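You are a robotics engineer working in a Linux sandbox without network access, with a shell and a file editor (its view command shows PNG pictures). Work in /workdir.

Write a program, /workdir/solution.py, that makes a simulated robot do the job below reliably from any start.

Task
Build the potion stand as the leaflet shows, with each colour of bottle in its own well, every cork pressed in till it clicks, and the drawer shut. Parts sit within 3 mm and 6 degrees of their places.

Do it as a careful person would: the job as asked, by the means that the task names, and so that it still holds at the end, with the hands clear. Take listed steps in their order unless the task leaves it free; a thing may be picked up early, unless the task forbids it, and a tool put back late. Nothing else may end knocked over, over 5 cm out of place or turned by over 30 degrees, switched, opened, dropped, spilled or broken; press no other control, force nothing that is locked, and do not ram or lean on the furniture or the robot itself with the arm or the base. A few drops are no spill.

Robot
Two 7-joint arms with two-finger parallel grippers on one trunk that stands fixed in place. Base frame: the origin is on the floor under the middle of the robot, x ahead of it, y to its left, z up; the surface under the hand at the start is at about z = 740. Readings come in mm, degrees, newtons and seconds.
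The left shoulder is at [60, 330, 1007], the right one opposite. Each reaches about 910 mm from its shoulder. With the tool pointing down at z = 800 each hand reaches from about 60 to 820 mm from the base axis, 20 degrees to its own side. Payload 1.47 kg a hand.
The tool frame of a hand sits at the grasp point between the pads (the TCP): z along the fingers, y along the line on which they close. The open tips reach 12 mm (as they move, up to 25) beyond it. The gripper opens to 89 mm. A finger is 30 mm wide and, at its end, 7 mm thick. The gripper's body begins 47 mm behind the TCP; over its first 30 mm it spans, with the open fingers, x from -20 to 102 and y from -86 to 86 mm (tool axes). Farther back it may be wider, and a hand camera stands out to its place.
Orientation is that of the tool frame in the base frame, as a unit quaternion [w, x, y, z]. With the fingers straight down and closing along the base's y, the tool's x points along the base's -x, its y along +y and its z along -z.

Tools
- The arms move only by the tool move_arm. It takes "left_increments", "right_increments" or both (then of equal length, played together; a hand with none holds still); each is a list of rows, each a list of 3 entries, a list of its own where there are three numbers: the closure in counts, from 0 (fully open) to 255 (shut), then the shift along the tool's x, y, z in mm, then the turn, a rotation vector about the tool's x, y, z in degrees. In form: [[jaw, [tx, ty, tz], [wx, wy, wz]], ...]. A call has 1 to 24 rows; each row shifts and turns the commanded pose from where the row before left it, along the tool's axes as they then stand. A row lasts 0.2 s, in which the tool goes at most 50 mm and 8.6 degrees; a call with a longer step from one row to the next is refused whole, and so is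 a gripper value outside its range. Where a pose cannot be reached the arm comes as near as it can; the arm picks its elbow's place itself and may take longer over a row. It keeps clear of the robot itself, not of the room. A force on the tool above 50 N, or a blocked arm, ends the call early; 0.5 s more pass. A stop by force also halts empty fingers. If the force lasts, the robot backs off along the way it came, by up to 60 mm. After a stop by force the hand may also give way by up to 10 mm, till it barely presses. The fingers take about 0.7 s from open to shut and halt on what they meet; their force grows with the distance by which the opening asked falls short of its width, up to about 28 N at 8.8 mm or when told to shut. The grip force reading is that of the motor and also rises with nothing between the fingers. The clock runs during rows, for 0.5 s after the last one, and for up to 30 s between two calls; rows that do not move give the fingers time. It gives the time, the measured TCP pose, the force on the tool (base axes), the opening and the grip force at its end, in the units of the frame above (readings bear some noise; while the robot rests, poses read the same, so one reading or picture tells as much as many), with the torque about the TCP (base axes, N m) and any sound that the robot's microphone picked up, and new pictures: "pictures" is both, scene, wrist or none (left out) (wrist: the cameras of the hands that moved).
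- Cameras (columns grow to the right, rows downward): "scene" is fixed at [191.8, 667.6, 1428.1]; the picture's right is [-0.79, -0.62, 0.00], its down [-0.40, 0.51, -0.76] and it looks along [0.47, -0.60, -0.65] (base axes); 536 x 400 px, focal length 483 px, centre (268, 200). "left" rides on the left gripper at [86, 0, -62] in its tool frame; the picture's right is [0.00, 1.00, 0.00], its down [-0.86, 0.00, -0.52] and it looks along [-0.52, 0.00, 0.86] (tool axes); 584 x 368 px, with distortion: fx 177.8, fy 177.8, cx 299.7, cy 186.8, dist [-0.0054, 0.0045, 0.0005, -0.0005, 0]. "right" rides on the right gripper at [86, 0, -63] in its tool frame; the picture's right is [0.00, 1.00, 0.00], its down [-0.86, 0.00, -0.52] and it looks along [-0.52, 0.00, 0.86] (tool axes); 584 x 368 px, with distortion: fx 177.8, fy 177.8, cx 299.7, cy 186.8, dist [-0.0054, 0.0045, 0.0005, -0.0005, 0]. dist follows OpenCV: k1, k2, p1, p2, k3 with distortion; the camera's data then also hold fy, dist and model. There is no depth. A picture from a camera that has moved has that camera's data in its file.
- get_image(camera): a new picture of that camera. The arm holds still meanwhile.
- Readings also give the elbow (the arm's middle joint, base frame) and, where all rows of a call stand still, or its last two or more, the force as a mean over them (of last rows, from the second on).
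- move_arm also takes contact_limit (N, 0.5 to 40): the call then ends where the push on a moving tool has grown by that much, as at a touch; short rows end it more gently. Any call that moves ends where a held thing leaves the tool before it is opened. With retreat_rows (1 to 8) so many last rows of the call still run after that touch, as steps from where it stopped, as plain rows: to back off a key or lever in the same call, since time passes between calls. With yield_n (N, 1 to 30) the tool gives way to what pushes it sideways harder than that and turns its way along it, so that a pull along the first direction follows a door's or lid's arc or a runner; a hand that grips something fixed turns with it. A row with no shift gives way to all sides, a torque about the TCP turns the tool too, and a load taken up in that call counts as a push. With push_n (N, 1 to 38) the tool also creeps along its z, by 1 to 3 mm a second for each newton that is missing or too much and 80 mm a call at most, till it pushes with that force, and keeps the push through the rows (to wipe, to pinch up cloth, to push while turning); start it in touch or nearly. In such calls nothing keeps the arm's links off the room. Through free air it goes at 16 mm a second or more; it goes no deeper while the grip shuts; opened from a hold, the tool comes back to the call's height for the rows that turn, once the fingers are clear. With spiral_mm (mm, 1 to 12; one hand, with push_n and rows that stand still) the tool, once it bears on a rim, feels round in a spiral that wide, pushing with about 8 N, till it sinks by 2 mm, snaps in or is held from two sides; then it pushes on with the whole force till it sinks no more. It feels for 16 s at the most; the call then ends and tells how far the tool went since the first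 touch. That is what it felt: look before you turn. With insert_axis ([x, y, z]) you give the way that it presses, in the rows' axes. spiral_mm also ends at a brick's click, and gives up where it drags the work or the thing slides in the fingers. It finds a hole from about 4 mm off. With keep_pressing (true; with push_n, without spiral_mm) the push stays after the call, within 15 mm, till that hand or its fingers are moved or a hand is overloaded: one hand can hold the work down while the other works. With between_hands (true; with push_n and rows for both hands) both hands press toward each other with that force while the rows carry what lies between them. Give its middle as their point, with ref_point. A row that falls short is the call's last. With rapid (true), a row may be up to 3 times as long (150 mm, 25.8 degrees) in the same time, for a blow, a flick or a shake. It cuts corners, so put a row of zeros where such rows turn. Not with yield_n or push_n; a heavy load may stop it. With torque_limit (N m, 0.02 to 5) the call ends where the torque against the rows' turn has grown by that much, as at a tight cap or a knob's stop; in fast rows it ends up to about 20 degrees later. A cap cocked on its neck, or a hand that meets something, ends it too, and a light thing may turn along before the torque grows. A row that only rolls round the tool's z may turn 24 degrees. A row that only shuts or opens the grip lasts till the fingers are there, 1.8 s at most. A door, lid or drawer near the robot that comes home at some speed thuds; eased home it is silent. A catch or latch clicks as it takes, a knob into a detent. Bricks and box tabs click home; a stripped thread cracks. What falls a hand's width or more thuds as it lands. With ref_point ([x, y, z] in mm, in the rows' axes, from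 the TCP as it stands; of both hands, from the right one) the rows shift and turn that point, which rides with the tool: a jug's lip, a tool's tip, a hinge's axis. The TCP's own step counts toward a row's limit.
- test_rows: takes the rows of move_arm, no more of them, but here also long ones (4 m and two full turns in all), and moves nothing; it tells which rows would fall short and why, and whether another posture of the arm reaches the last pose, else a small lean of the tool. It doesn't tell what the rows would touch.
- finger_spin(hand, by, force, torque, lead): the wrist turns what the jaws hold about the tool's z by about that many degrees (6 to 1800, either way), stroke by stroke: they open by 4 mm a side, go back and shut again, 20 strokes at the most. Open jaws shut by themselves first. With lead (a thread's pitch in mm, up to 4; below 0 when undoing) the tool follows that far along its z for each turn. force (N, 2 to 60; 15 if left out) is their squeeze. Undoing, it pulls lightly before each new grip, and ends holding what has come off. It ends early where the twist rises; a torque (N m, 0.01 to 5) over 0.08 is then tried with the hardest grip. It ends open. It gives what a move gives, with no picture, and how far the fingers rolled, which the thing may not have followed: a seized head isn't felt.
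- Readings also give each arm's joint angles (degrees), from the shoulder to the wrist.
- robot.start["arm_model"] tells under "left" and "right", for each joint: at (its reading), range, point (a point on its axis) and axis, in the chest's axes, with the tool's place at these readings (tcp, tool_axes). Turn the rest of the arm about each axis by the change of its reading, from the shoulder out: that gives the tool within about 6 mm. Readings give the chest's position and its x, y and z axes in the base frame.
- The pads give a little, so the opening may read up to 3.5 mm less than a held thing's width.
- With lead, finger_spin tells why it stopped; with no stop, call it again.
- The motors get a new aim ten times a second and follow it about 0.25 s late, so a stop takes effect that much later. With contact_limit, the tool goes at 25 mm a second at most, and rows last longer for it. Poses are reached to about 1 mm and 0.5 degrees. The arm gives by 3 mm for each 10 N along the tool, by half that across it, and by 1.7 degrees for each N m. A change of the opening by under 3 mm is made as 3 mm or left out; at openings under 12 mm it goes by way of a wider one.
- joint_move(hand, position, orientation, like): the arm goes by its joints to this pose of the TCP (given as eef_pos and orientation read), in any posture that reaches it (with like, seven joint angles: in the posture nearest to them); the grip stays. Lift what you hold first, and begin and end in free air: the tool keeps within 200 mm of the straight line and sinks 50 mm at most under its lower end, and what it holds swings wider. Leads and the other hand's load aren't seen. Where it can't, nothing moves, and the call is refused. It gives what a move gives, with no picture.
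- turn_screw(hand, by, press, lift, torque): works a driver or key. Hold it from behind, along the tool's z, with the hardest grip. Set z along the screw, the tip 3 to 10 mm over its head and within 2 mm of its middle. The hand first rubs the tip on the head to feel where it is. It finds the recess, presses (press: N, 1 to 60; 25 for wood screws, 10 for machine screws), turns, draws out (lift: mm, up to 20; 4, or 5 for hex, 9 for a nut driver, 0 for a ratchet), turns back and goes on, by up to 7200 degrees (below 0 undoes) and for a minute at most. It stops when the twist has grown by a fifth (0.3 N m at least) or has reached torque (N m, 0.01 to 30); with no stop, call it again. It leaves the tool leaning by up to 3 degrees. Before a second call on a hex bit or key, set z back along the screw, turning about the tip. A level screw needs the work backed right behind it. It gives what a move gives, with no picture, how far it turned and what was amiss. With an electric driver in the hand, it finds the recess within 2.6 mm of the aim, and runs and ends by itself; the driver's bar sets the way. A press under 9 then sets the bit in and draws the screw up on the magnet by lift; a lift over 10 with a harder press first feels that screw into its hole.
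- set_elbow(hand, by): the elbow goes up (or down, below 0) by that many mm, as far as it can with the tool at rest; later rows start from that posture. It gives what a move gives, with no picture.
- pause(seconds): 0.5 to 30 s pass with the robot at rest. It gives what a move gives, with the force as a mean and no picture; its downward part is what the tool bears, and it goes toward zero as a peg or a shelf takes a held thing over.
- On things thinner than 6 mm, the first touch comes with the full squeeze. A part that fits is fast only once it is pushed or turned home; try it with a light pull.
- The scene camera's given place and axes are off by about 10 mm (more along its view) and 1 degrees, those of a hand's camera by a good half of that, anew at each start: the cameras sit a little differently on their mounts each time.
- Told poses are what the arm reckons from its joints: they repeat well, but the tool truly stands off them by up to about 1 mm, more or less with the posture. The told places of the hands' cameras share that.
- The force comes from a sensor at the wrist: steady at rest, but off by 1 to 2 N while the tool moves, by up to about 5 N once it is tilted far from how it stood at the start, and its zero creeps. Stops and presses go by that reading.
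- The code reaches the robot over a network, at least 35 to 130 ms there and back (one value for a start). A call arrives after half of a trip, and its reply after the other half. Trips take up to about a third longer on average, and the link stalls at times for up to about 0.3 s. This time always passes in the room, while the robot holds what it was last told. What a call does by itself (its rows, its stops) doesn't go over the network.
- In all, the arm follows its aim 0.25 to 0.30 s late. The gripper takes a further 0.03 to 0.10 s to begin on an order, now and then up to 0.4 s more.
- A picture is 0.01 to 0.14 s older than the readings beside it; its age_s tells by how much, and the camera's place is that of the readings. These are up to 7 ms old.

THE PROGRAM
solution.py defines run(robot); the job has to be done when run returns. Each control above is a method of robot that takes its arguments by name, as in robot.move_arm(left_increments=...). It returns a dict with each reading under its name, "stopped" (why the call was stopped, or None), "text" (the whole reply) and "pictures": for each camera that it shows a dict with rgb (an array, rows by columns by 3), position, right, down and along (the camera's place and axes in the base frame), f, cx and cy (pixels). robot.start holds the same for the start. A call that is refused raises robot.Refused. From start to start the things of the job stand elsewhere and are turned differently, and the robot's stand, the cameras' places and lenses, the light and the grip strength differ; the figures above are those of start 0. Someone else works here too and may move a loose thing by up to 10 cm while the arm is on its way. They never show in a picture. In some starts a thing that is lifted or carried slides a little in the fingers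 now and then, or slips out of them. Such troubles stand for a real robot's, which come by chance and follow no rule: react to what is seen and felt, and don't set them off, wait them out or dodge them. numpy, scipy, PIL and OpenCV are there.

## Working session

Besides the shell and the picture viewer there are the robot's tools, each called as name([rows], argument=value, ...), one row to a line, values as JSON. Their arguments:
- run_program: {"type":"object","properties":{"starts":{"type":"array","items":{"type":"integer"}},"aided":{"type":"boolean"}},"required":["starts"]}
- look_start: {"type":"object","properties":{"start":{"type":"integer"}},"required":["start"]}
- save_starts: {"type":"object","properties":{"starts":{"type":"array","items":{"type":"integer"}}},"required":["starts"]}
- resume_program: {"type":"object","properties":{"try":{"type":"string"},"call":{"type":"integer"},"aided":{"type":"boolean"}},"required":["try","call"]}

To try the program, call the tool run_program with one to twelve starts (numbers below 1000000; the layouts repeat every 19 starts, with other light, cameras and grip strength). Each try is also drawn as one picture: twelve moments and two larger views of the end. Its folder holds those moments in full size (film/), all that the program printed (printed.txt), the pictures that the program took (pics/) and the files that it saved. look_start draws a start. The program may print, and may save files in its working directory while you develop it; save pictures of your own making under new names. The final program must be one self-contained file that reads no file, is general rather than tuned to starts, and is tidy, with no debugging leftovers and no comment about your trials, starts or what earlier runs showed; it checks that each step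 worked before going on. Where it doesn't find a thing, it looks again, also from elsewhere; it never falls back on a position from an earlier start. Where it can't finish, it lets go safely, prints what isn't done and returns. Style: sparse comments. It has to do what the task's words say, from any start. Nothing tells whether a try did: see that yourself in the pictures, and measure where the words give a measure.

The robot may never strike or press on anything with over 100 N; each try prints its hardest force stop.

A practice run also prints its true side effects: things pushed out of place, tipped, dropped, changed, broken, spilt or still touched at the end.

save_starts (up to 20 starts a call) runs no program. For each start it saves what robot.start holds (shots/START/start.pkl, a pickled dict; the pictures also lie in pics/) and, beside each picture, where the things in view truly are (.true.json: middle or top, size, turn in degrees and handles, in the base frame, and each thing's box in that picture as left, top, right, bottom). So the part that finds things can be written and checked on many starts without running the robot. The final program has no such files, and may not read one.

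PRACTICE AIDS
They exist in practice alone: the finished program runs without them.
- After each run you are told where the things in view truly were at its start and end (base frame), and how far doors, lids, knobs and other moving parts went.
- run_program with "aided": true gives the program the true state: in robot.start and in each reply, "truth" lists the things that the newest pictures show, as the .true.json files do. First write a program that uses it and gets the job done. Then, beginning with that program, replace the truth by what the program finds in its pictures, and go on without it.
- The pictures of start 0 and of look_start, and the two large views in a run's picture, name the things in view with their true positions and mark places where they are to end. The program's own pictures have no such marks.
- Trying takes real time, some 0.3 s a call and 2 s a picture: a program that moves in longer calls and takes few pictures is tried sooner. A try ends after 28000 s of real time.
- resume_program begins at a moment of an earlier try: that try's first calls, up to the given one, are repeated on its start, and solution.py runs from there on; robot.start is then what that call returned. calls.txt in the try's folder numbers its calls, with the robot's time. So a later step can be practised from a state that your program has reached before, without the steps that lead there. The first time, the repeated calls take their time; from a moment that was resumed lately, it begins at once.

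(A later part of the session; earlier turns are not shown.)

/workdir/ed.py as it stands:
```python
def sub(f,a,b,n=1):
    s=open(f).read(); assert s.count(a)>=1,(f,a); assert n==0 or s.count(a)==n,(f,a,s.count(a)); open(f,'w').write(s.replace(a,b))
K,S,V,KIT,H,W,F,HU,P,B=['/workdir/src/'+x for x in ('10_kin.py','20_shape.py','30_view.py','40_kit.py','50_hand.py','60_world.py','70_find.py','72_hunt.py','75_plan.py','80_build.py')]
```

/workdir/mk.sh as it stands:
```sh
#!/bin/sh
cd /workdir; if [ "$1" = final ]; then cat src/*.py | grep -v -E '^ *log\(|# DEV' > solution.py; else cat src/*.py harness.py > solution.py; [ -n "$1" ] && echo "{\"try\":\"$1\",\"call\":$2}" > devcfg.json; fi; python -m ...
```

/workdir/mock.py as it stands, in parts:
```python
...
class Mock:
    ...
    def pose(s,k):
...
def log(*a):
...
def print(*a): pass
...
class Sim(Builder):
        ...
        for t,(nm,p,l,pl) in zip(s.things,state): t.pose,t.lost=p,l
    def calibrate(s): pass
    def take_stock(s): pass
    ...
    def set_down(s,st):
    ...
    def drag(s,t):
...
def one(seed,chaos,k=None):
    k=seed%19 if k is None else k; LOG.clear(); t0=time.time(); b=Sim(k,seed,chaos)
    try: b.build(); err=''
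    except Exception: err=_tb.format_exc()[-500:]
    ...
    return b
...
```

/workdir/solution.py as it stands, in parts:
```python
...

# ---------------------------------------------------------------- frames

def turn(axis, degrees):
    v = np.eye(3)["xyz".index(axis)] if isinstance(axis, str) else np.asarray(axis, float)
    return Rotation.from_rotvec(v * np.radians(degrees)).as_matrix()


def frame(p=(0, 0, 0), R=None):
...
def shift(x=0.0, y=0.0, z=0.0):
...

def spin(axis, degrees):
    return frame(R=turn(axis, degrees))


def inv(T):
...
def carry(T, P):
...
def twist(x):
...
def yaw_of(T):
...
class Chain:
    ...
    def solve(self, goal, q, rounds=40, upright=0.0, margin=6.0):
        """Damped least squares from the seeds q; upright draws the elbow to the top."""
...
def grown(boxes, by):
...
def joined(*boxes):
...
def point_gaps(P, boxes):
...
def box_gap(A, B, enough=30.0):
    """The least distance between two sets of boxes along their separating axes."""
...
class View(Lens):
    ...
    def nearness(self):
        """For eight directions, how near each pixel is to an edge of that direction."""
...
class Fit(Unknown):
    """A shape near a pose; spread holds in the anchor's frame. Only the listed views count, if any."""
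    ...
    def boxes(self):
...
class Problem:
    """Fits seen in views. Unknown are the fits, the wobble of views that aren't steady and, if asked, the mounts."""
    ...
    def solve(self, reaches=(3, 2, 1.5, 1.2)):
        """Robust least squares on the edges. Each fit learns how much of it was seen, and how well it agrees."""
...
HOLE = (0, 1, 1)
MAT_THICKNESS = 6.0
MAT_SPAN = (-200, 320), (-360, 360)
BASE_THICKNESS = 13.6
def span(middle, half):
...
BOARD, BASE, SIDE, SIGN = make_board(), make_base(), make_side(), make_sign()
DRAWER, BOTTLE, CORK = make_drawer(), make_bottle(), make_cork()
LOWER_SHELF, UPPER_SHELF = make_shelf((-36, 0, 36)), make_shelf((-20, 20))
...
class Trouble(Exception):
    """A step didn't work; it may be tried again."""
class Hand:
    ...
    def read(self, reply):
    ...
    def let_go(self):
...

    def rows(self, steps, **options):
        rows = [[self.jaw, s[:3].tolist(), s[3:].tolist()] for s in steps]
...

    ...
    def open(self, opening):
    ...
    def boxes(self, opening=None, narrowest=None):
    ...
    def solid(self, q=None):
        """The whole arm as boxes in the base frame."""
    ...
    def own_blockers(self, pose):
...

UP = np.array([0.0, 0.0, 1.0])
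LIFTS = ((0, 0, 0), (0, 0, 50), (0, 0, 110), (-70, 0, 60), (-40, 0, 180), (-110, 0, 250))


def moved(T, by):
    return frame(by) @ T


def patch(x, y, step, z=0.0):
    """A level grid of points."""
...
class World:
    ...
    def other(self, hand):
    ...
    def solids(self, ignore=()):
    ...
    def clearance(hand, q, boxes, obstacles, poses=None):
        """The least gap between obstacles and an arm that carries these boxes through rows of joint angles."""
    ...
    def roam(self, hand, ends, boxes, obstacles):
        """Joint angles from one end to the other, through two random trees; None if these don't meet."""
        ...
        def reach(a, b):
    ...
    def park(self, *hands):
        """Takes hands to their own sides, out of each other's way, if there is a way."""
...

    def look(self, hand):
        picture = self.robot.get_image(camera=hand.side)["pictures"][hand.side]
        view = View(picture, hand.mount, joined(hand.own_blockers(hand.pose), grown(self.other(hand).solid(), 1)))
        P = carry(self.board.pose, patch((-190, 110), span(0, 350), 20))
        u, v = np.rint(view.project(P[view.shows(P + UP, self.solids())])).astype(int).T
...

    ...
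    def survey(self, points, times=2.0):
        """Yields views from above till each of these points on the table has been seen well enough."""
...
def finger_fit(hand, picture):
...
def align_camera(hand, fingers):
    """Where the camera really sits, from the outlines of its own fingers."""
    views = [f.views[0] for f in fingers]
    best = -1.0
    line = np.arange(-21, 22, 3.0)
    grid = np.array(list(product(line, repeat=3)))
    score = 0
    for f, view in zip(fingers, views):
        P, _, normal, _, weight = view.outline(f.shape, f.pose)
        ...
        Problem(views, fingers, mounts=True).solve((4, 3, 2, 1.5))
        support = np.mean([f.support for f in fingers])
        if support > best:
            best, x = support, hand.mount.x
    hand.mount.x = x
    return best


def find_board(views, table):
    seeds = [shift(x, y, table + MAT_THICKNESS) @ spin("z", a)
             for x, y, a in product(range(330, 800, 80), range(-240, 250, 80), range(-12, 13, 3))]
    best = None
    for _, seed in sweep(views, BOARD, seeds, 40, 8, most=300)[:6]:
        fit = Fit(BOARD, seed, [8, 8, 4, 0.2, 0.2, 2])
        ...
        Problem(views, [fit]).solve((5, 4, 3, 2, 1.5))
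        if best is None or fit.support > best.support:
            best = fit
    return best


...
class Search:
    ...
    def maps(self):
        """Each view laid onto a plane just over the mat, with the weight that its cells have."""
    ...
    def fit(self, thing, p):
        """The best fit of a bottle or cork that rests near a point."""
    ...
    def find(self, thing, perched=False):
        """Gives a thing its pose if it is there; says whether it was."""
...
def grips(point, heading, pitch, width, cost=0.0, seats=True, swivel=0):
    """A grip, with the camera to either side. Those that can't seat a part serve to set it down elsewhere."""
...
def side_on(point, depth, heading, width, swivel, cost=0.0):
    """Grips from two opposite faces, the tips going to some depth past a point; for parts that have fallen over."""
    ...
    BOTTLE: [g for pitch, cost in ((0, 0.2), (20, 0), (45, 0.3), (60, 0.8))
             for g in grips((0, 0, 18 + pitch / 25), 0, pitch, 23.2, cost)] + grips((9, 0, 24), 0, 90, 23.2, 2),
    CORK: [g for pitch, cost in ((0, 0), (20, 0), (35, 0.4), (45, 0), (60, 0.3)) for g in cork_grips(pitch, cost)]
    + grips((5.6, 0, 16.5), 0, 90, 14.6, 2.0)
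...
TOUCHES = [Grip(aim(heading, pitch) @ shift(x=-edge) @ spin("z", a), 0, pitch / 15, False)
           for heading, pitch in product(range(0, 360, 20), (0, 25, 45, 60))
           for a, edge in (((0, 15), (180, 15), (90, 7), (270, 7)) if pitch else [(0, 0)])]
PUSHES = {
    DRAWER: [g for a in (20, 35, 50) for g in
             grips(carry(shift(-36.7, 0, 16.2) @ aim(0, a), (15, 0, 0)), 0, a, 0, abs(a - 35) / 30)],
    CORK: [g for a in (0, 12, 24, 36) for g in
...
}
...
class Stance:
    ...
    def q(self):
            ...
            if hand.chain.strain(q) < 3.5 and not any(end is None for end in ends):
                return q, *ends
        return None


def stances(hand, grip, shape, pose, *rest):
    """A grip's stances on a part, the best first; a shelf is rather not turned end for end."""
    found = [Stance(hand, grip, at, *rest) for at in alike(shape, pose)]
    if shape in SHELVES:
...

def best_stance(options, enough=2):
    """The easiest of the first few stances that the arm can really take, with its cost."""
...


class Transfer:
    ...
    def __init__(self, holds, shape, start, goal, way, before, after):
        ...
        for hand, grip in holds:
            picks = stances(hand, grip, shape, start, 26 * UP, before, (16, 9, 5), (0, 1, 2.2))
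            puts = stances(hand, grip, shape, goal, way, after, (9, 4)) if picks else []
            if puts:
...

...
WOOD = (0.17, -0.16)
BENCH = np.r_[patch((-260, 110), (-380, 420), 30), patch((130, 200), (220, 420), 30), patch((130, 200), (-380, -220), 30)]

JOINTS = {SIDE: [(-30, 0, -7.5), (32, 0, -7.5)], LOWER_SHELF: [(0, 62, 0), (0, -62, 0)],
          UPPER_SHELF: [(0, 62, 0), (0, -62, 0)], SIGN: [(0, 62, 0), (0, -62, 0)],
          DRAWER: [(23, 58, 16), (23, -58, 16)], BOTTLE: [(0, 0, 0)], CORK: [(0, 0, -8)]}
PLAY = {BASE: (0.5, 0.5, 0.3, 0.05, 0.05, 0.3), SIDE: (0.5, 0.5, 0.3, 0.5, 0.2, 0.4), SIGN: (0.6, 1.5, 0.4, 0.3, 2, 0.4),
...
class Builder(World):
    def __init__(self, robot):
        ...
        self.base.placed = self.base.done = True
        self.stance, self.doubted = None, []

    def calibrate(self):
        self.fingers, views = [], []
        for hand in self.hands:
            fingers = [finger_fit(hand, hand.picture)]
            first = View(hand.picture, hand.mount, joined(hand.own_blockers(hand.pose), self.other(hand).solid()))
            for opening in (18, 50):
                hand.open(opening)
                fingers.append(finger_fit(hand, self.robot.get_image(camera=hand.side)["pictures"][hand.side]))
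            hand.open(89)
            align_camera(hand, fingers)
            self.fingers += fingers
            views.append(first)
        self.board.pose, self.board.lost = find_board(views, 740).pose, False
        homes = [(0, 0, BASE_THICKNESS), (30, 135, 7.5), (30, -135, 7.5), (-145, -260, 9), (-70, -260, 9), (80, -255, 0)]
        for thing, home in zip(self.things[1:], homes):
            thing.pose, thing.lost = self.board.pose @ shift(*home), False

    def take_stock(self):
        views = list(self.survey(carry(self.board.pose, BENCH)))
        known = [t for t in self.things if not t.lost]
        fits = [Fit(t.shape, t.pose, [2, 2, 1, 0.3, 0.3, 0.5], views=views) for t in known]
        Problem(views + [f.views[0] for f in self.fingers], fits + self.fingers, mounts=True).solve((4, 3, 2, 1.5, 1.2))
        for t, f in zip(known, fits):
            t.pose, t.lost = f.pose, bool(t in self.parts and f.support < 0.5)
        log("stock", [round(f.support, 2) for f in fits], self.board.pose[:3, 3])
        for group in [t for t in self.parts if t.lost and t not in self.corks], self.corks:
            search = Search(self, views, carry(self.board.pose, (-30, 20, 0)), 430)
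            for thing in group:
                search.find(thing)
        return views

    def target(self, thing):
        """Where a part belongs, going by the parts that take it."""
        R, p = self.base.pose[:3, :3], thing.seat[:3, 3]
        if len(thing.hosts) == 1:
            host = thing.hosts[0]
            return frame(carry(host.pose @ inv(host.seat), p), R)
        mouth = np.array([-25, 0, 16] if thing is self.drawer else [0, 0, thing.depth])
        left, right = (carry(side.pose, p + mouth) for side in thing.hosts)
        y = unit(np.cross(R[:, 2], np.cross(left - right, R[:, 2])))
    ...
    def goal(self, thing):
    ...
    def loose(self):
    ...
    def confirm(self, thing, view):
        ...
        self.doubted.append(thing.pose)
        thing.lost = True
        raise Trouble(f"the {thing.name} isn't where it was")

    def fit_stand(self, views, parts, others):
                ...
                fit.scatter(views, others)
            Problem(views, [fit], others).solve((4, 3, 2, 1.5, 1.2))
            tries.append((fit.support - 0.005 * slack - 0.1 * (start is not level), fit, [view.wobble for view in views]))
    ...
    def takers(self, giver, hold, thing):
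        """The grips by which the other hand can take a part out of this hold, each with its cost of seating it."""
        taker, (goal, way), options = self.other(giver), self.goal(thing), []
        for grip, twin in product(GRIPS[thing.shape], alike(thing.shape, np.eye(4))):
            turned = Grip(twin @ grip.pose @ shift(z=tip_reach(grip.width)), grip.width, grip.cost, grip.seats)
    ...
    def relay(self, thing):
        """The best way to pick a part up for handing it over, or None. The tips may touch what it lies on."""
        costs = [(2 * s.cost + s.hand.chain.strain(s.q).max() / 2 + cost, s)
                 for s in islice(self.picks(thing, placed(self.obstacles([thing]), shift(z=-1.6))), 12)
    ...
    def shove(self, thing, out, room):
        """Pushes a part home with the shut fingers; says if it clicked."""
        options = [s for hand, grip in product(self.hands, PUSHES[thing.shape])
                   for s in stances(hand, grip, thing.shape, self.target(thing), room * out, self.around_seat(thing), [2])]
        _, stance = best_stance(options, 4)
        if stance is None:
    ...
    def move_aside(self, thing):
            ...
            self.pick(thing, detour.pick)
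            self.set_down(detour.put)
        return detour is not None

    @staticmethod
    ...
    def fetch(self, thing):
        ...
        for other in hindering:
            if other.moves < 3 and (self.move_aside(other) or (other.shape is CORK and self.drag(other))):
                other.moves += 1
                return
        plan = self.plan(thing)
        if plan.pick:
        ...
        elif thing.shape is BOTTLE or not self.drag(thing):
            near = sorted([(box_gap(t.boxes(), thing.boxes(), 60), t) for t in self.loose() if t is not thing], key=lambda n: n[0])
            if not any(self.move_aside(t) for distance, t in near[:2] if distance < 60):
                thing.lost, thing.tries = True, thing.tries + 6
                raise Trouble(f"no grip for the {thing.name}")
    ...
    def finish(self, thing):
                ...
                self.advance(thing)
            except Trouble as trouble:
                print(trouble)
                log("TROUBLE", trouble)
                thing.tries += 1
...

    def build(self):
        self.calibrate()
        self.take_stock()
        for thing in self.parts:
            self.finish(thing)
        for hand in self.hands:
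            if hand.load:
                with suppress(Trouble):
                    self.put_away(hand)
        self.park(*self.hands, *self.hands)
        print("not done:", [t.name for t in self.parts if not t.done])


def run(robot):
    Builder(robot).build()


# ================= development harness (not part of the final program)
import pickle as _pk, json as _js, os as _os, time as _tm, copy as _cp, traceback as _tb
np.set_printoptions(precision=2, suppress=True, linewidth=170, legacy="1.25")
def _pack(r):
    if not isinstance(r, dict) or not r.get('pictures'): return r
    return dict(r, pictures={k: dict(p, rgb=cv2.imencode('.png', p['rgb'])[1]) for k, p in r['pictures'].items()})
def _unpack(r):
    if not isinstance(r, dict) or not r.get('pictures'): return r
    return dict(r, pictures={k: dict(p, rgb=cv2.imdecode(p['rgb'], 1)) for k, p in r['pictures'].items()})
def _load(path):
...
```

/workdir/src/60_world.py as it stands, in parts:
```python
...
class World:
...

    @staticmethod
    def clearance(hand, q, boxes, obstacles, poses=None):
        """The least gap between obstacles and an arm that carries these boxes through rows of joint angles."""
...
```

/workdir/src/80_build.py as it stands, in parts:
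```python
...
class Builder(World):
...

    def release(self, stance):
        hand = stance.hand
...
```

```bash
cd /workdir && cp -r src /tmp/src_028 && cat > e1.py <<'EOF'
exec(open('/workdir/ed.py').read())
sub(B,'''    def calibrate(self):
        self.fingers, views = [], []
        for hand in self.hands:
            fingers = [finger_fit(hand, hand.picture)]
            first = View(hand.picture, hand.mount, joined(hand.own_blockers(hand.pose), self.other(hand).solid()))
            for opening in (18, 50):
                hand.open(opening)
                fingers.append(finger_fit(hand, self.robot.get_image(camera=hand.side)["pictures"][hand.side]))
            hand.open(89)
            align_camera(hand, fingers)
            self.fingers += fingers
            views.append(first)
        self.board.pose, self.board.lost = find_board(views, 740).pose, False
        homes = [(0, 0, BASE_THICKNESS), (30, 135, 7.5), (30, -135, 7.5), (-145, -260, 9), (-70, -260, 9), (80, -255, 0)]
        for thing, home in zip(self.things[1:], homes):
            thing.pose, thing.lost = self.board.pose @ shift(*home), False

    def take_stock(self):
        views = list(self.survey(carry(self.board.pose, BENCH)))
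        known = [t for t in self.things if not t.lost]
        fits = [Fit(t.shape, t.pose, [2, 2, 1, 0.3, 0.3, 0.5], views=views) for t in known]
        Problem(views + [f.views[0] for f in self.fingers], fits + self.fingers, mounts=True).solve((4, 3, 2, 1.5, 1.2))
        for t, f in zip(known, fits):
            t.pose, t.lost = f.pose, bool(t in self.parts and f.support < 0.5)
        log("stock", [round(f.support, 2) for f in fits], self.board.pose[:3, 3])
''','''    def calibrate(self):
        """Aligns each camera on its own fingers and finds the mat; says if all that was seen well."""
        self.fingers, views, aligned = [], [], True
        for hand in self.hands:
            fingers = []
            for opening in 18, 50, 89:
                hand.open(opening)
                fingers.append(finger_fit(hand, hand.snapshot()))
            aligned &= align_camera(hand, fingers) > 0.5
            self.fingers += fingers
            views.append(self.view(hand, hand.picture))
        board = find_board(views)
        log("calibrate", aligned, board and board.support)
        if aligned and board and board.support > 0.62:
            self.board.pose, self.board.lost = board.pose, False
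        return not self.board.lost

    def get_bearings(self):
        for turned in 20, -40, 40, -20:
            if self.calibrate():
                return
            for hand in self.hands:
                hand.line(moved(hand.aimed, (-30, 0, 25)) @ spin("z", turned))
        raise Trouble("the mat with the kit isn't to be found")

    def take_stock(self):
        """Checks which parts are in their holders on the mat, and finds the others."""
        for thing, holder in zip(self.things[1:], HOLDERS):
            thing.pose, thing.lost = self.board.pose @ shift(*holder), False
        views = list(self.survey(carry(self.board.pose, BENCH)))
        known = [t for t in self.things if not t.lost]
        fits = [Fit(t.shape, t.pose, [2, 2, 1, 0.3, 0.3, 0.5], views=views) for t in known]
        Problem(views + [f.views[0] for f in self.fingers], fits + self.fingers, mounts=True).solve(WIDE)
        for t, f in zip(known, fits):
            t.pose, t.lost = f.pose, bool(t in self.parts and f.support < 0.5)
        log("stock", [round(f.support, 2) for f in fits], self.board.pose[:3, 3])
        if fits[known.index(self.base)].support < 0.5:
            self.base.pose = self.fit_stand(views, [self.base], self.solids([self.base])).pose
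''')
sub(B,'''                search.find(thing)
        return views
''','''                search.find(thing)
''')
sub(B,'''Problem(views, [fit], others).solve((4, 3, 2, 1.5, 1.2))''','''Problem(views, [fit], others).solve(WIDE)''')
sub(B,'''BENCH = np.r_[patch((-260, 110), (-380, 420), 30), patch((130, 200), (220, 420), 30), patch((130, 200), (-380, -220), 30)]
''','''BENCH = np.r_[patch((-260, 110), (-380, 420), 30),
              patch((130, 200), (220, 420), 30), patch((130, 200), (-380, -220), 30)]
HOLDERS = [(0, 0, BASE_THICKNESS), (30, 135, 7.5), (30, -135, 7.5), (-145, -260, 9), (-70, -260, 9), (80, -255, 0)]
WIDE = (4, 3, 2, 1.5, 1.2)
''')
sub(B,'''        self.stance, self.doubted = None, []
''','''        self.stance, self.doubted, self.fingers = None, [], []
''')
sub(B,'''    def build(self):
        self.calibrate()
        self.take_stock()
        for thing in self.parts:
            self.finish(thing)
        for hand in self.hands:
            if hand.load:
                with suppress(Trouble):
                    self.put_away(hand)
        self.park(*self.hands, *self.hands)
        print("not done:", [t.name for t in self.parts if not t.done])


def run(robot):
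    Builder(robot).build()''','''    def build(self):
        self.get_bearings()
        self.take_stock()
        for thing in self.parts:
            self.finish(thing)

    def leave(self):
        """Sets down what the hands hold, at worst on whatever is under them, and takes them clear."""
        for way, hand in product((self.put_away, self.put_away, Hand.lower), self.hands):
            if hand.load:
                with suppress(Trouble):
                    way(hand)
        if not self.board.lost:
            self.park(*self.hands, *self.hands)


def run(robot):
    builder = Builder(robot)
    try:
        builder.build()
    except Trouble as trouble:
        print(trouble)
    finally:
        builder.leave()
    undone = [thing.name for thing in builder.parts if not thing.done]
    print("Not in place: " + ", ".join(undone) if undone else "The potion stand is built.")''')
sub(B,'''            except Trouble as trouble:
                print(trouble)
                log("TROUBLE", trouble)''','''            except (Trouble, ValueError) as trouble:
                print(trouble)
                log("TROUBLE", trouble, type(trouble) is not Trouble and _tb.format_exc())''')
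sub(B,'''            near = sorted([(box_gap(t.boxes(), thing.boxes(), 60), t) for t in self.loose() if t is not thing], key=lambda n: n[0])
            if not any(self.move_aside(t) for distance, t in near[:2] if distance < 60):
''','''            gaps = {t: box_gap(t.boxes(), thing.boxes(), 60) for t in self.loose() if t is not thing and t.moves < 3}
            if not any(self.move_aside(t) for t in sorted(gaps, key=gaps.get)[:2] if gaps[t] < 60):
''')
sub(B,'''            if other.moves < 3 and (self.move_aside(other) or (other.shape is CORK and self.drag(other))):
                other.moves += 1
                return
''','''            if other.moves < 3 and (self.move_aside(other) or (other.shape is CORK and self.drag(other))):
                return
''')
sub(B,'''            self.set_down(detour.put)
        return''','''            self.set_down(detour.put)
            thing.moves += 1
        return''')
sub(B,'''                thing.lost = True
                if not hand.line(moved(stance.pose, -5 * UP)''','''                thing.lost, thing.moves = True, thing.moves + 1
                if not hand.line(moved(stance.pose, -5 * UP)''')
sub(H,'''    def rows(self, steps, **options):''','''    def lower(self):
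        """Lets the held part go where it first touches something below."""
        self.line(moved(self.aimed, -400 * UP), 4, contact_limit=3)
        self.let_go()
        self.open(self.opening + 10)
        self.line(self.aimed @ shift(z=-45), 10)

    def snapshot(self):
        self.picture = self.robot.get_image(camera=self.side)["pictures"][self.side]
        return self.picture

    def rows(self, steps, **options):''')
sub(W,'''    def look(self, hand):
        picture = self.robot.get_image(camera=hand.side)["pictures"][hand.side]
        view = View(picture, hand.mount, joined(hand.own_blockers(hand.pose), grown(self.other(hand).solid(), 1)))
''','''    def view(self, hand, picture):
        return View(picture, hand.mount, joined(hand.own_blockers(hand.pose), grown(self.other(hand).solid(), 1)))

    def look(self, hand):
        """A new view from a hand; the mat in it tells what white looks like."""
        view = self.view(hand, hand.snapshot())
''')
sub(W,'''UP = np.array([0.0, 0.0, 1.0])
''','')
sub(W,'''def moved(T, by):
    return frame(by) @ T


''','')
sub(K,'''def spin(axis, degrees):''','''def moved(T, by):
    return frame(by) @ T


def spin(axis, degrees):''')
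sub(K,'''# ---------------------------------------------------------------- frames

''','''# ---------------------------------------------------------------- frames

UP = np.array([0.0, 0.0, 1.0])


''')
sub(F,'''    """Where the camera really sits, from the outlines of its own fingers."""
    views = [f.views[0] for f in fingers]
    best = -1.0
    line = np.arange(-21, 22, 3.0)
    grid = np.array(list(product(line, repeat=3)))
    score = 0
''','''    """Finds where the camera really sits from the outlines of its own fingers; says how well these agree."""
    views, grid = [f.views[0] for f in fingers], np.array(list(product(np.arange(-21, 22, 3.0), repeat=3)))
    hand.mount.x, score, tries = np.zeros(6), 0.0, []
''')
sub(F,'''        support = np.mean([f.support for f in fingers])
        if support > best:
            best, x = support, hand.mount.x
    hand.mount.x = x
    return best
''','''        tries.append((np.mean([f.support for f in fingers]), hand.mount.x))
    support, hand.mount.x = max(tries, key=lambda t: t[0])
    return support
''')
sub(F,'''def find_board(views, table):
    seeds = [shift(x, y, table + MAT_THICKNESS) @ spin("z", a)
             for x, y, a in product(range(330, 800, 80), range(-240, 250, 80), range(-12, 13, 3))]
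    best = None
''','''def find_board(views):
    seeds = [shift(x, y, TABLE_HEIGHT + MAT_THICKNESS) @ spin("z", a)
             for x, y, a in product(range(330, 800, 80), range(-240, 250, 80), range(-12, 13, 3))]
    fits = []
''')
sub(F,'''        if best is None or fit.support > best.support:
            best = fit
    return best
''','''        fits.append(fit)
    return max(fits, key=lambda f: f.support, default=None)
''')
sub(KIT,'''MAT_THICKNESS = 6.0
''','''TABLE_HEIGHT = 740.0
MAT_THICKNESS = 6.0
''')
sub(P,'''for g in grips((0, 0, 18 + pitch / 25), 0, pitch, 23.2, cost)] + grips((9, 0, 24), 0, 90, 23.2, 2),''',
'''for g in grips((0, 0, 18 + pitch / 25), 0, pitch, 23.2, cost)]
    + grips((9, 0, 24), 0, 90, 23.2, 2) + grips((4.5, 0, 16), 0, 90, 23.2, 3, seats=False),''')
EOF
python e1.py && sed -i 's/def calibrate(s): pass/def get_bearings(s): pass/; s/try: b.build(); err/try: b.build(); b.leave(); err/' mock.py && ./mk.sh final && awk 'length>120{print FNR": "length": "$0}' solution.py; python -m pyflakes solution.py 2>&1 | head
```

```text
411: 121:         return cv2.GaussianBlur(np.vstack(maps - 0.4 * maps.mean(0)), (0, 0), 0.6).reshape(maps.shape).astype(np.float16)
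775: 122:             clicked, step = self.clicks > clicks, way * np.clip((most - push) / 2, 0.6, 3.5) + np.clip(0.2 * aside, -1, 1)
925: 132:                     rest = rest[next((i for i in range(len(rest) - 1, 1, -1) if np.allclose(reach(rest[0], rest[i]), rest[i])), 1):]
949: 123:             return [(moved(hand.pose, a), None)] * any(a) + middle + [(moved(goal, b), path[-1])] + [(goal, None)] * any(b)
960: 125:         path = roaming and self.roam(hand, stops, boxes, wary if self.clearance(hand, stops, boxes, wary) > 4 else obstacles)
1187: 122:         return sorted([s for s in spots if point_gaps(s[1][None] + 4.5 * UP, others).min() > 1], key=lambda s: -s[0])[:12]
1297: 127:             match, seen = match + (view.nearness[direction, cell[0], cell[1]] * shown).sum(1, dtype=float), seen + shown.sum(1)
1305: 122:         P = np.concatenate([patch(span(centre[0], half), span(centre[1], half), 5, ground + z) for z in range(0, 110, 6)])
1319: 122:         S = R[:, None] @ Rotation.from_rotvec(steps[:, :, 0].reshape(-1, 3) * 1.5 / size).as_matrix().reshape(-1, k, 3, 3)
1424: 123:     + [g for y in (-36, 36) for g in side_on((0, y, 15.85), 0, 0, 31.7, 90) + grips((0, y, 16), 90, 180, 45.8, seats=False)
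1501: 124:     return min([(s.cost + s.hand.chain.strain(s.q).max() / 2, s) for s in able], key=lambda c: c[0], default=(np.inf, None))
1532: 126:         awkward += 2 * np.maximum(0, 120 - wrist[:, 1] * np.sign(shoulder[1])) + 2 * np.maximum(0, ground + 260 - wrist[:, 2])
1536: 139:             give, take = (Stance(hand, g, at, np.zeros(3), obstacles, [spare]) for hand, g, spare in ((giver, hold, 9), (taker, grip, 12)))
1542: 125:     return min(islice(pairs(), 4), key=lambda pair: sum(s.cost + s.hand.chain.strain(s.q).max() for s in pair), default=None)
1560: 121: PLAY = {BASE: (0.5, 0.5, 0.3, 0.05, 0.05, 0.3), SIDE: (0.5, 0.5, 0.3, 0.5, 0.2, 0.4), SIGN: (0.6, 1.5, 0.4, 0.3, 2, 0.4),
1562: 125:         DRAWER: (1, 0.7, 0.3, 0.2, 0.2, 0.5), BOTTLE: (0.8, 0.9, 0.4, 1.5, 1.5, 0.01), CORK: (1.2, 1.2, 0.7, 1.5, 1.5, 0.01)}
1694: 121:         level = shift(*self.base.pose[:2, 3], self.board.pose[2, 3] + BASE_THICKNESS) @ spin("z", yaw_of(self.base.pose))
1710: 122:             tries.append((fit.support - 0.005 * slack - 0.1 * (start is not level), fit, [view.wobble for view in views]))
1725: 126:             fits += [Fit(thing.shape, moved(thing.pose, d * down), [2.5, 0.6, 2.5, 1, 6, 1], anchor) for d in range(0, 26, 5)]
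1860: 122:                 puts = stances(taker, grip, thing.shape, goal, way, self.around_seat(thing), (9, 4)) if grip.seats else []
1868: 122:                    for s in stances(hand, grip, thing.shape, thing.pose, 26 * UP, obstacles, (16, 9, 5), (0, 1, 2.2))[:3]]
1968: 124:             options = [Stance(hand, touch, frame(top), way, obstacles, [2]) for hand, touch in product(self.hands, TOUCHES)]
2020: 122:         short = (carry(thing.pose @ variant, JOINTS[thing.shape]) - carry(self.goal(thing)[0], JOINTS[thing.shape])) @ out
2030: 122:             nudged = part @ twist((0, a, b / 2, 0, 0, 0) if thing is self.drawer else (a, b, 0, 0, 0, c)) @ inv(hand.grip)
2042: 123:                    for s in stances(hand, grip, thing.shape, self.target(thing), room * out, self.around_seat(thing), [2])]
python3.13: No module named pyflakes
```

```bash
cd /workdir && cat > e2.py <<'EOF'
exec(open('/workdir/ed.py').read())
sub(V,'''        return cv2.GaussianBlur(np.vstack(maps - 0.4 * maps.mean(0)), (0, 0), 0.6).reshape(maps.shape).astype(np.float16)
''','''        return np.float16(cv2.GaussianBlur(np.vstack(maps - 0.4 * maps.mean(0)), (0, 0), 0.6)).reshape(maps.shape)
''')
sub(H,'''            clicked, step = self.clicks > clicks, way * np.clip((most - push) / 2, 0.6, 3.5) + np.clip(0.2 * aside, -1, 1)
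''','''            clicked = self.clicks > clicks
            step = way * np.clip((most - push) / 2, 0.6, 3.5) + np.clip(0.2 * aside, -1, 1)
''')
sub(W,'''                    rest = rest[next((i for i in range(len(rest) - 1, 1, -1) if np.allclose(reach(rest[0], rest[i]), rest[i])), 1):]
''','''                    shortcuts = (i for i in range(len(rest) - 1, 1, -1) if np.allclose(reach(rest[0], rest[i]), rest[i]))
                    rest = rest[next(shortcuts, 1):]
'''.replace('shortcuts','cuts'))
sub(W,'''            return [(moved(hand.pose, a), None)] * any(a) + middle + [(moved(goal, b), path[-1])] + [(goal, None)] * any(b)
''','''            up, down = [(moved(hand.pose, a), None)] * any(a), [(goal, None)] * any(b)
            return up + middle + [(moved(goal, b), path[-1])] + down
''')
sub(W,'''        path = roaming and self.roam(hand, stops, boxes, wary if self.clearance(hand, stops, boxes, wary) > 4 else obstacles)
''','''        heeded = wary if self.clearance(hand, stops, boxes, wary) > 4 else obstacles
        path = roaming and self.roam(hand, stops, boxes, heeded)
''')
sub(F,'''        return sorted([s for s in spots if point_gaps(s[1][None] + 4.5 * UP, others).min() > 1], key=lambda s: -s[0])[:12]
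''','''        free = [s for s in spots if point_gaps(s[1][None] + 4.5 * UP, others).min() > 1]
        return sorted(free, key=lambda s: -s[0])[:12]
''')
sub(HU,'''            match, seen = match + (view.nearness[direction, cell[0], cell[1]] * shown).sum(1, dtype=float), seen + shown.sum(1)
''','''            match = match + (view.nearness[direction, cell[0], cell[1]] * shown).sum(1, dtype=float)
            seen = seen + shown.sum(1)
''')
sub(HU,'''        P = np.concatenate([patch(span(centre[0], half), span(centre[1], half), 5, ground + z) for z in range(0, 110, 6)])
''','''        P = np.vstack([patch(span(centre[0], half), span(centre[1], half), 5, ground + z) for z in range(0, 110, 6)])
''')
sub(HU,'''        S = R[:, None] @ Rotation.from_rotvec(steps[:, :, 0].reshape(-1, 3) * 1.5 / size).as_matrix().reshape(-1, k, 3, 3)
''','''        turns = Rotation.from_rotvec(steps[:, :, 0].reshape(-1, 3) * 1.5 / size).as_matrix()
        S = R[:, None] @ turns.reshape(-1, k, 3, 3)
''')
sub(P,'''    + [g for y in (-36, 36) for g in side_on((0, y, 15.85), 0, 0, 31.7, 90) + grips((0, y, 16), 90, 180, 45.8, seats=False)
       + grips((0, y, 14), 90, 0, 45.8, 0.5, seats=False) + grips((21, y, 14), 90, 0, 3.8, 1, seats=False)],
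''','''    + [g for y in (-36, 36) for g in side_on((0, y, 15.85), 0, 0, 31.7, 90)
       + grips((0, y, 16), 90, 180, 45.8, seats=False) + grips((0, y, 14), 90, 0, 45.8, 0.5, seats=False)
       + grips((21, y, 14), 90, 0, 3.8, 1, seats=False)],
''')
sub(P,'''    return min([(s.cost + s.hand.chain.strain(s.q).max() / 2, s) for s in able], key=lambda c: c[0], default=(np.inf, None))
''','''    return min([(s.cost + s.strain / 2, s) for s in able], key=lambda c: c[0], default=(np.inf, None))
''')
sub(P,'''                return q, *ends
        return None
''','''                return q, *ends
        return None

    @property
    def strain(self):
        return self.hand.chain.strain(self.q).max()
''')
sub(B,'''s.hand.chain.strain(s.q).max() / 2 + cost''','''s.strain / 2 + cost''')
sub(P,'''sum(s.cost + s.hand.chain.strain(s.q).max() for s in pair)''','''sum(s.cost + s.strain for s in pair)''')
sub(P,'''        awkward += 2 * np.maximum(0, 120 - wrist[:, 1] * np.sign(shoulder[1])) + 2 * np.maximum(0, ground + 260 - wrist[:, 2])
''','''        awkward += 2 * np.maximum(0, 120 - wrist[:, 1] * np.sign(shoulder[1]))
        awkward += 2 * np.maximum(0, ground + 260 - wrist[:, 2])
''')
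sub(P,'''            give, take = (Stance(hand, g, at, np.zeros(3), obstacles, [spare]) for hand, g, spare in ((giver, hold, 9), (taker, grip, 12)))
''','''            give = Stance(giver, hold, at, np.zeros(3), obstacles, [9])
            take = Stance(taker, grip, at, np.zeros(3), obstacles, [12])
''')
sub(B,'''PLAY = {BASE: (0.5, 0.5, 0.3, 0.05, 0.05, 0.3), SIDE: (0.5, 0.5, 0.3, 0.5, 0.2, 0.4), SIGN: (0.6, 1.5, 0.4, 0.3, 2, 0.4),
        LOWER_SHELF: (0.6, 0.6, 0.3, 0.2, 0.4, 0.4), UPPER_SHELF: (0.6, 0.8, 0.3, 0.2, 0.4, 0.4),
        DRAWER: (1, 0.7, 0.3, 0.2, 0.2, 0.5), BOTTLE: (0.8, 0.9, 0.4, 1.5, 1.5, 0.01), CORK: (1.2, 1.2, 0.7, 1.5, 1.5, 0.01)}
''','''PLAY = {BASE: (0.5, 0.5, 0.3, 0.05, 0.05, 0.3), SIDE: (0.5, 0.5, 0.3, 0.5, 0.2, 0.4),
        LOWER_SHELF: (0.6, 0.6, 0.3, 0.2, 0.4, 0.4), UPPER_SHELF: (0.6, 0.8, 0.3, 0.2, 0.4, 0.4),
        SIGN: (0.6, 1.5, 0.4, 0.3, 2, 0.4), DRAWER: (1, 0.7, 0.3, 0.2, 0.2, 0.5),
        BOTTLE: (0.8, 0.9, 0.4, 1.5, 1.5, 0.01), CORK: (1.2, 1.2, 0.7, 1.5, 1.5, 0.01)}
''')
sub(B,'''        level = shift(*self.base.pose[:2, 3], self.board.pose[2, 3] + BASE_THICKNESS) @ spin("z", yaw_of(self.base.pose))
        tries = []
''','''        height, tries = self.board.pose[2, 3] + BASE_THICKNESS, []
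        level = shift(*self.base.pose[:2, 3], height) @ spin("z", yaw_of(self.base.pose))
''')
sub(B,'''            tries.append((fit.support - 0.005 * slack - 0.1 * (start is not level), fit, [view.wobble for view in views]))
''','''            tries.append((fit.support - 0.005 * slack - 0.1 * (start is not level), fit, [v.wobble for v in views]))
''')
sub(B,'''            fits += [Fit(thing.shape, moved(thing.pose, d * down), [2.5, 0.6, 2.5, 1, 6, 1], anchor) for d in range(0, 26, 5)]
''','''            fits += [Fit(thing.shape, moved(thing.pose, slid * down), [2.5, 0.6, 2.5, 1, 6, 1], anchor)
                     for slid in range(0, 26, 5)]
''')
sub(B,'''        taker, (goal, way), options = self.other(giver), self.goal(thing), []
''','''        taker, seat, options = self.other(giver), (*self.goal(thing), self.around_seat(thing)), []
''')
sub(B,'''stances(taker, grip, thing.shape, goal, way, self.around_seat(thing), (9, 4)) if''','''stances(taker, grip, thing.shape, *seat, (9, 4)) if''')
sub(B,'''                   for s in stances(hand, grip, thing.shape, thing.pose, 26 * UP, obstacles, (16, 9, 5), (0, 1, 2.2))[:3]]
''','''                   for s in pick_ups(hand, grip, thing.shape, thing.pose, obstacles)[:3]]
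''')
sub(P,'''            picks = stances(hand, grip, shape, start, 26 * UP, before, (16, 9, 5), (0, 1, 2.2))
''','''            picks = pick_ups(hand, grip, shape, start, before)
''')
sub(P,'''def best_stance(options''','''def pick_ups(hand, grip, shape, pose, obstacles):
    return stances(hand, grip, shape, pose, 26 * UP, obstacles, (16, 9, 5), (0, 1, 2.2))


def best_stance(options''')
sub(B,'''            options = [Stance(hand, touch, frame(top), way, obstacles, [2]) for hand, touch in product(self.hands, TOUCHES)]
            _, stance = best_stance(options)
''','''            _, stance = best_stance([Stance(hand, touch, frame(top), way, obstacles, [2])
                                     for hand, touch in product(self.hands, TOUCHES)])
''')
sub(B,'''        short = (carry(thing.pose @ variant, JOINTS[thing.shape]) - carry(self.goal(thing)[0], JOINTS[thing.shape])) @ out
''','''        short = carry(thing.pose @ variant - self.goal(thing)[0], JOINTS[thing.shape]) @ out
''')
sub(B,'''            nudged = part @ twist((0, a, b / 2, 0, 0, 0) if thing is self.drawer else (a, b, 0, 0, 0, c)) @ inv(hand.grip)
''','''            nudge = (0, a, b / 2, 0, 0, 0) if thing is self.drawer else (a, b, 0, 0, 0, c)
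            nudged = part @ twist(nudge) @ inv(hand.grip)
''')
sub(B,'''        options = [s for hand, grip in product(self.hands, PUSHES[thing.shape])
                   for s in stances(hand, grip, thing.shape, self.target(thing), room * out, self.around_seat(thing), [2])]
''','''        target, obstacles = self.target(thing), self.around_seat(thing)
        options = [s for hand, grip in product(self.hands, PUSHES[thing.shape])
                   for s in stances(hand, grip, thing.shape, target, room * out, obstacles, [2])]
''')
EOF
python e2.py && ./mk.sh final && awk 'length>120{print FNR": "length": "$0}' solution.py; cat > unused.py <<'EOF'
import ast,re,collections
src=open('/workdir/solution.py').read(); t=ast.parse(src)
cnt=collections.Counter(re.findall(r'[A-Za-z_]\w*',src))
for n in ast.walk(t):
    if isinstance(n,(ast.FunctionDef,ast.ClassDef)) and cnt[n.name]<2: print('def',n.name)
    if isinstance(n,ast.Attribute) and isinstance(n.ctx,ast.Store):
        if not any(isinstance(m,ast.Attribute) and m.attr==n.attr and isinstance(m.ctx,ast.Load) for m in ast.walk(t)): print('attr',n.attr,n.lineno)
    if isinstance(n,ast.FunctionDef):
        st={m.id for m in ast.walk(n) if isinstance(m,ast.Name) and isinstance(m.ctx,ast.Store)}|{a.arg for a in n.args.args}
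        ld={m.id for m in ast.walk(n) if isinstance(m,ast.Name) and isinstance(m.ctx,ast.Load)}
        for x in st-ld-{'_'}: print('local',n.name,x)
for n in t.body:
    if isinstance(n,ast.Assign):
        for m in ast.walk(n):
            if isinstance(m,ast.Name) and isinstance(m.ctx,ast.Store) and cnt[m.id]<2: print('const',m.id)
    if isinstance(n,(ast.Import,ast.ImportFrom)):
        for a in n.names:
            if cnt[a.asname or a.name]<2: print('import',a.name)
import builtins
known=set(dir(builtins))|{m.id for m in ast.walk(t) if isinstance(m,ast.Name) and isinstance(m.ctx,ast.Store)}|{m.name for m in ast.walk(t) if isinstance(m,(ast.FunctionDef,ast.ClassDef,ast.ExceptHandler))}|{a.arg for a in ast.walk(t) if isinstance(a,ast.arg)}|{a.asname or a.name for a in ast.walk(t) if isinstance(a,ast.alias)}
print('undefined',{m.id for m in ast.walk(t) if isinstance(m,ast.Name) and m.id not in known})
EOF
python unused.py
```

```text
local release self
undefined set()
```

```bash
cd /workdir && cat > e3.py <<'EOF'
exec(open('/workdir/ed.py').read())
sub(B,'''    def release(self, stance):''','''    @staticmethod
    def release(stance):''')
EOF
python e3.py && ./mk.sh && (OMP_NUM_THREADS=1 timeout 560 python mock.py 0 10 0 > o1.txt 2>&1 &  OMP_NUM_THREADS=1 timeout 560 python mock.py 10 19 0 > o2.txt 2>&1; wait); cat o1.txt o2.txt
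```

```text
0 L0 22s calls 429 short 0 ev 0 {} ok  
1 L1 26s calls 420 short 0 ev 0 {} ok  
2 L2 35s calls 454 short 0 ev 0 {'set down': 1} ok  
3 L3 23s calls 448 short 0 ev 0 {'set down': 1} ok  
4 L4 26s calls 446 short 0 ev 0 {'set down': 1} ok  
5 L5 31s calls 457 short 0 ev 0 {'set down': 1} ok  
6 L6 26s calls 451 short 0 ev 0 {'set down': 1} ok  
7 L7 29s calls 455 short 0 ev 0 {'set down': 1} ok  
8 L8 31s calls 477 short 0 ev 0 {'set down': 1} ok  
9 L9 36s calls 479 short 0 ev 0 {'set down': 2} ok  
10 L10 37s calls 434 short 0 ev 0 {'set down': 1} ok  
11 L11 20s calls 438 short 0 ev 0 {} ok  
12 L12 30s calls 443 short 0 ev 0 {} ok  
13 L13 32s calls 473 short 0 ev 0 {'set down': 1} ok  
14 L14 30s calls 465 short 0 ev 0 {'set down': 2} ok  
15 L15 29s calls 450 short 0 ev 0 {} ok  
16 L16 18s calls 430 short 0 ev 0 {} ok  
17 L17 24s calls 431 short 0 ev 0 {} ok  
18 L18 20s calls 441 short 0 ev 0 {} ok  
```

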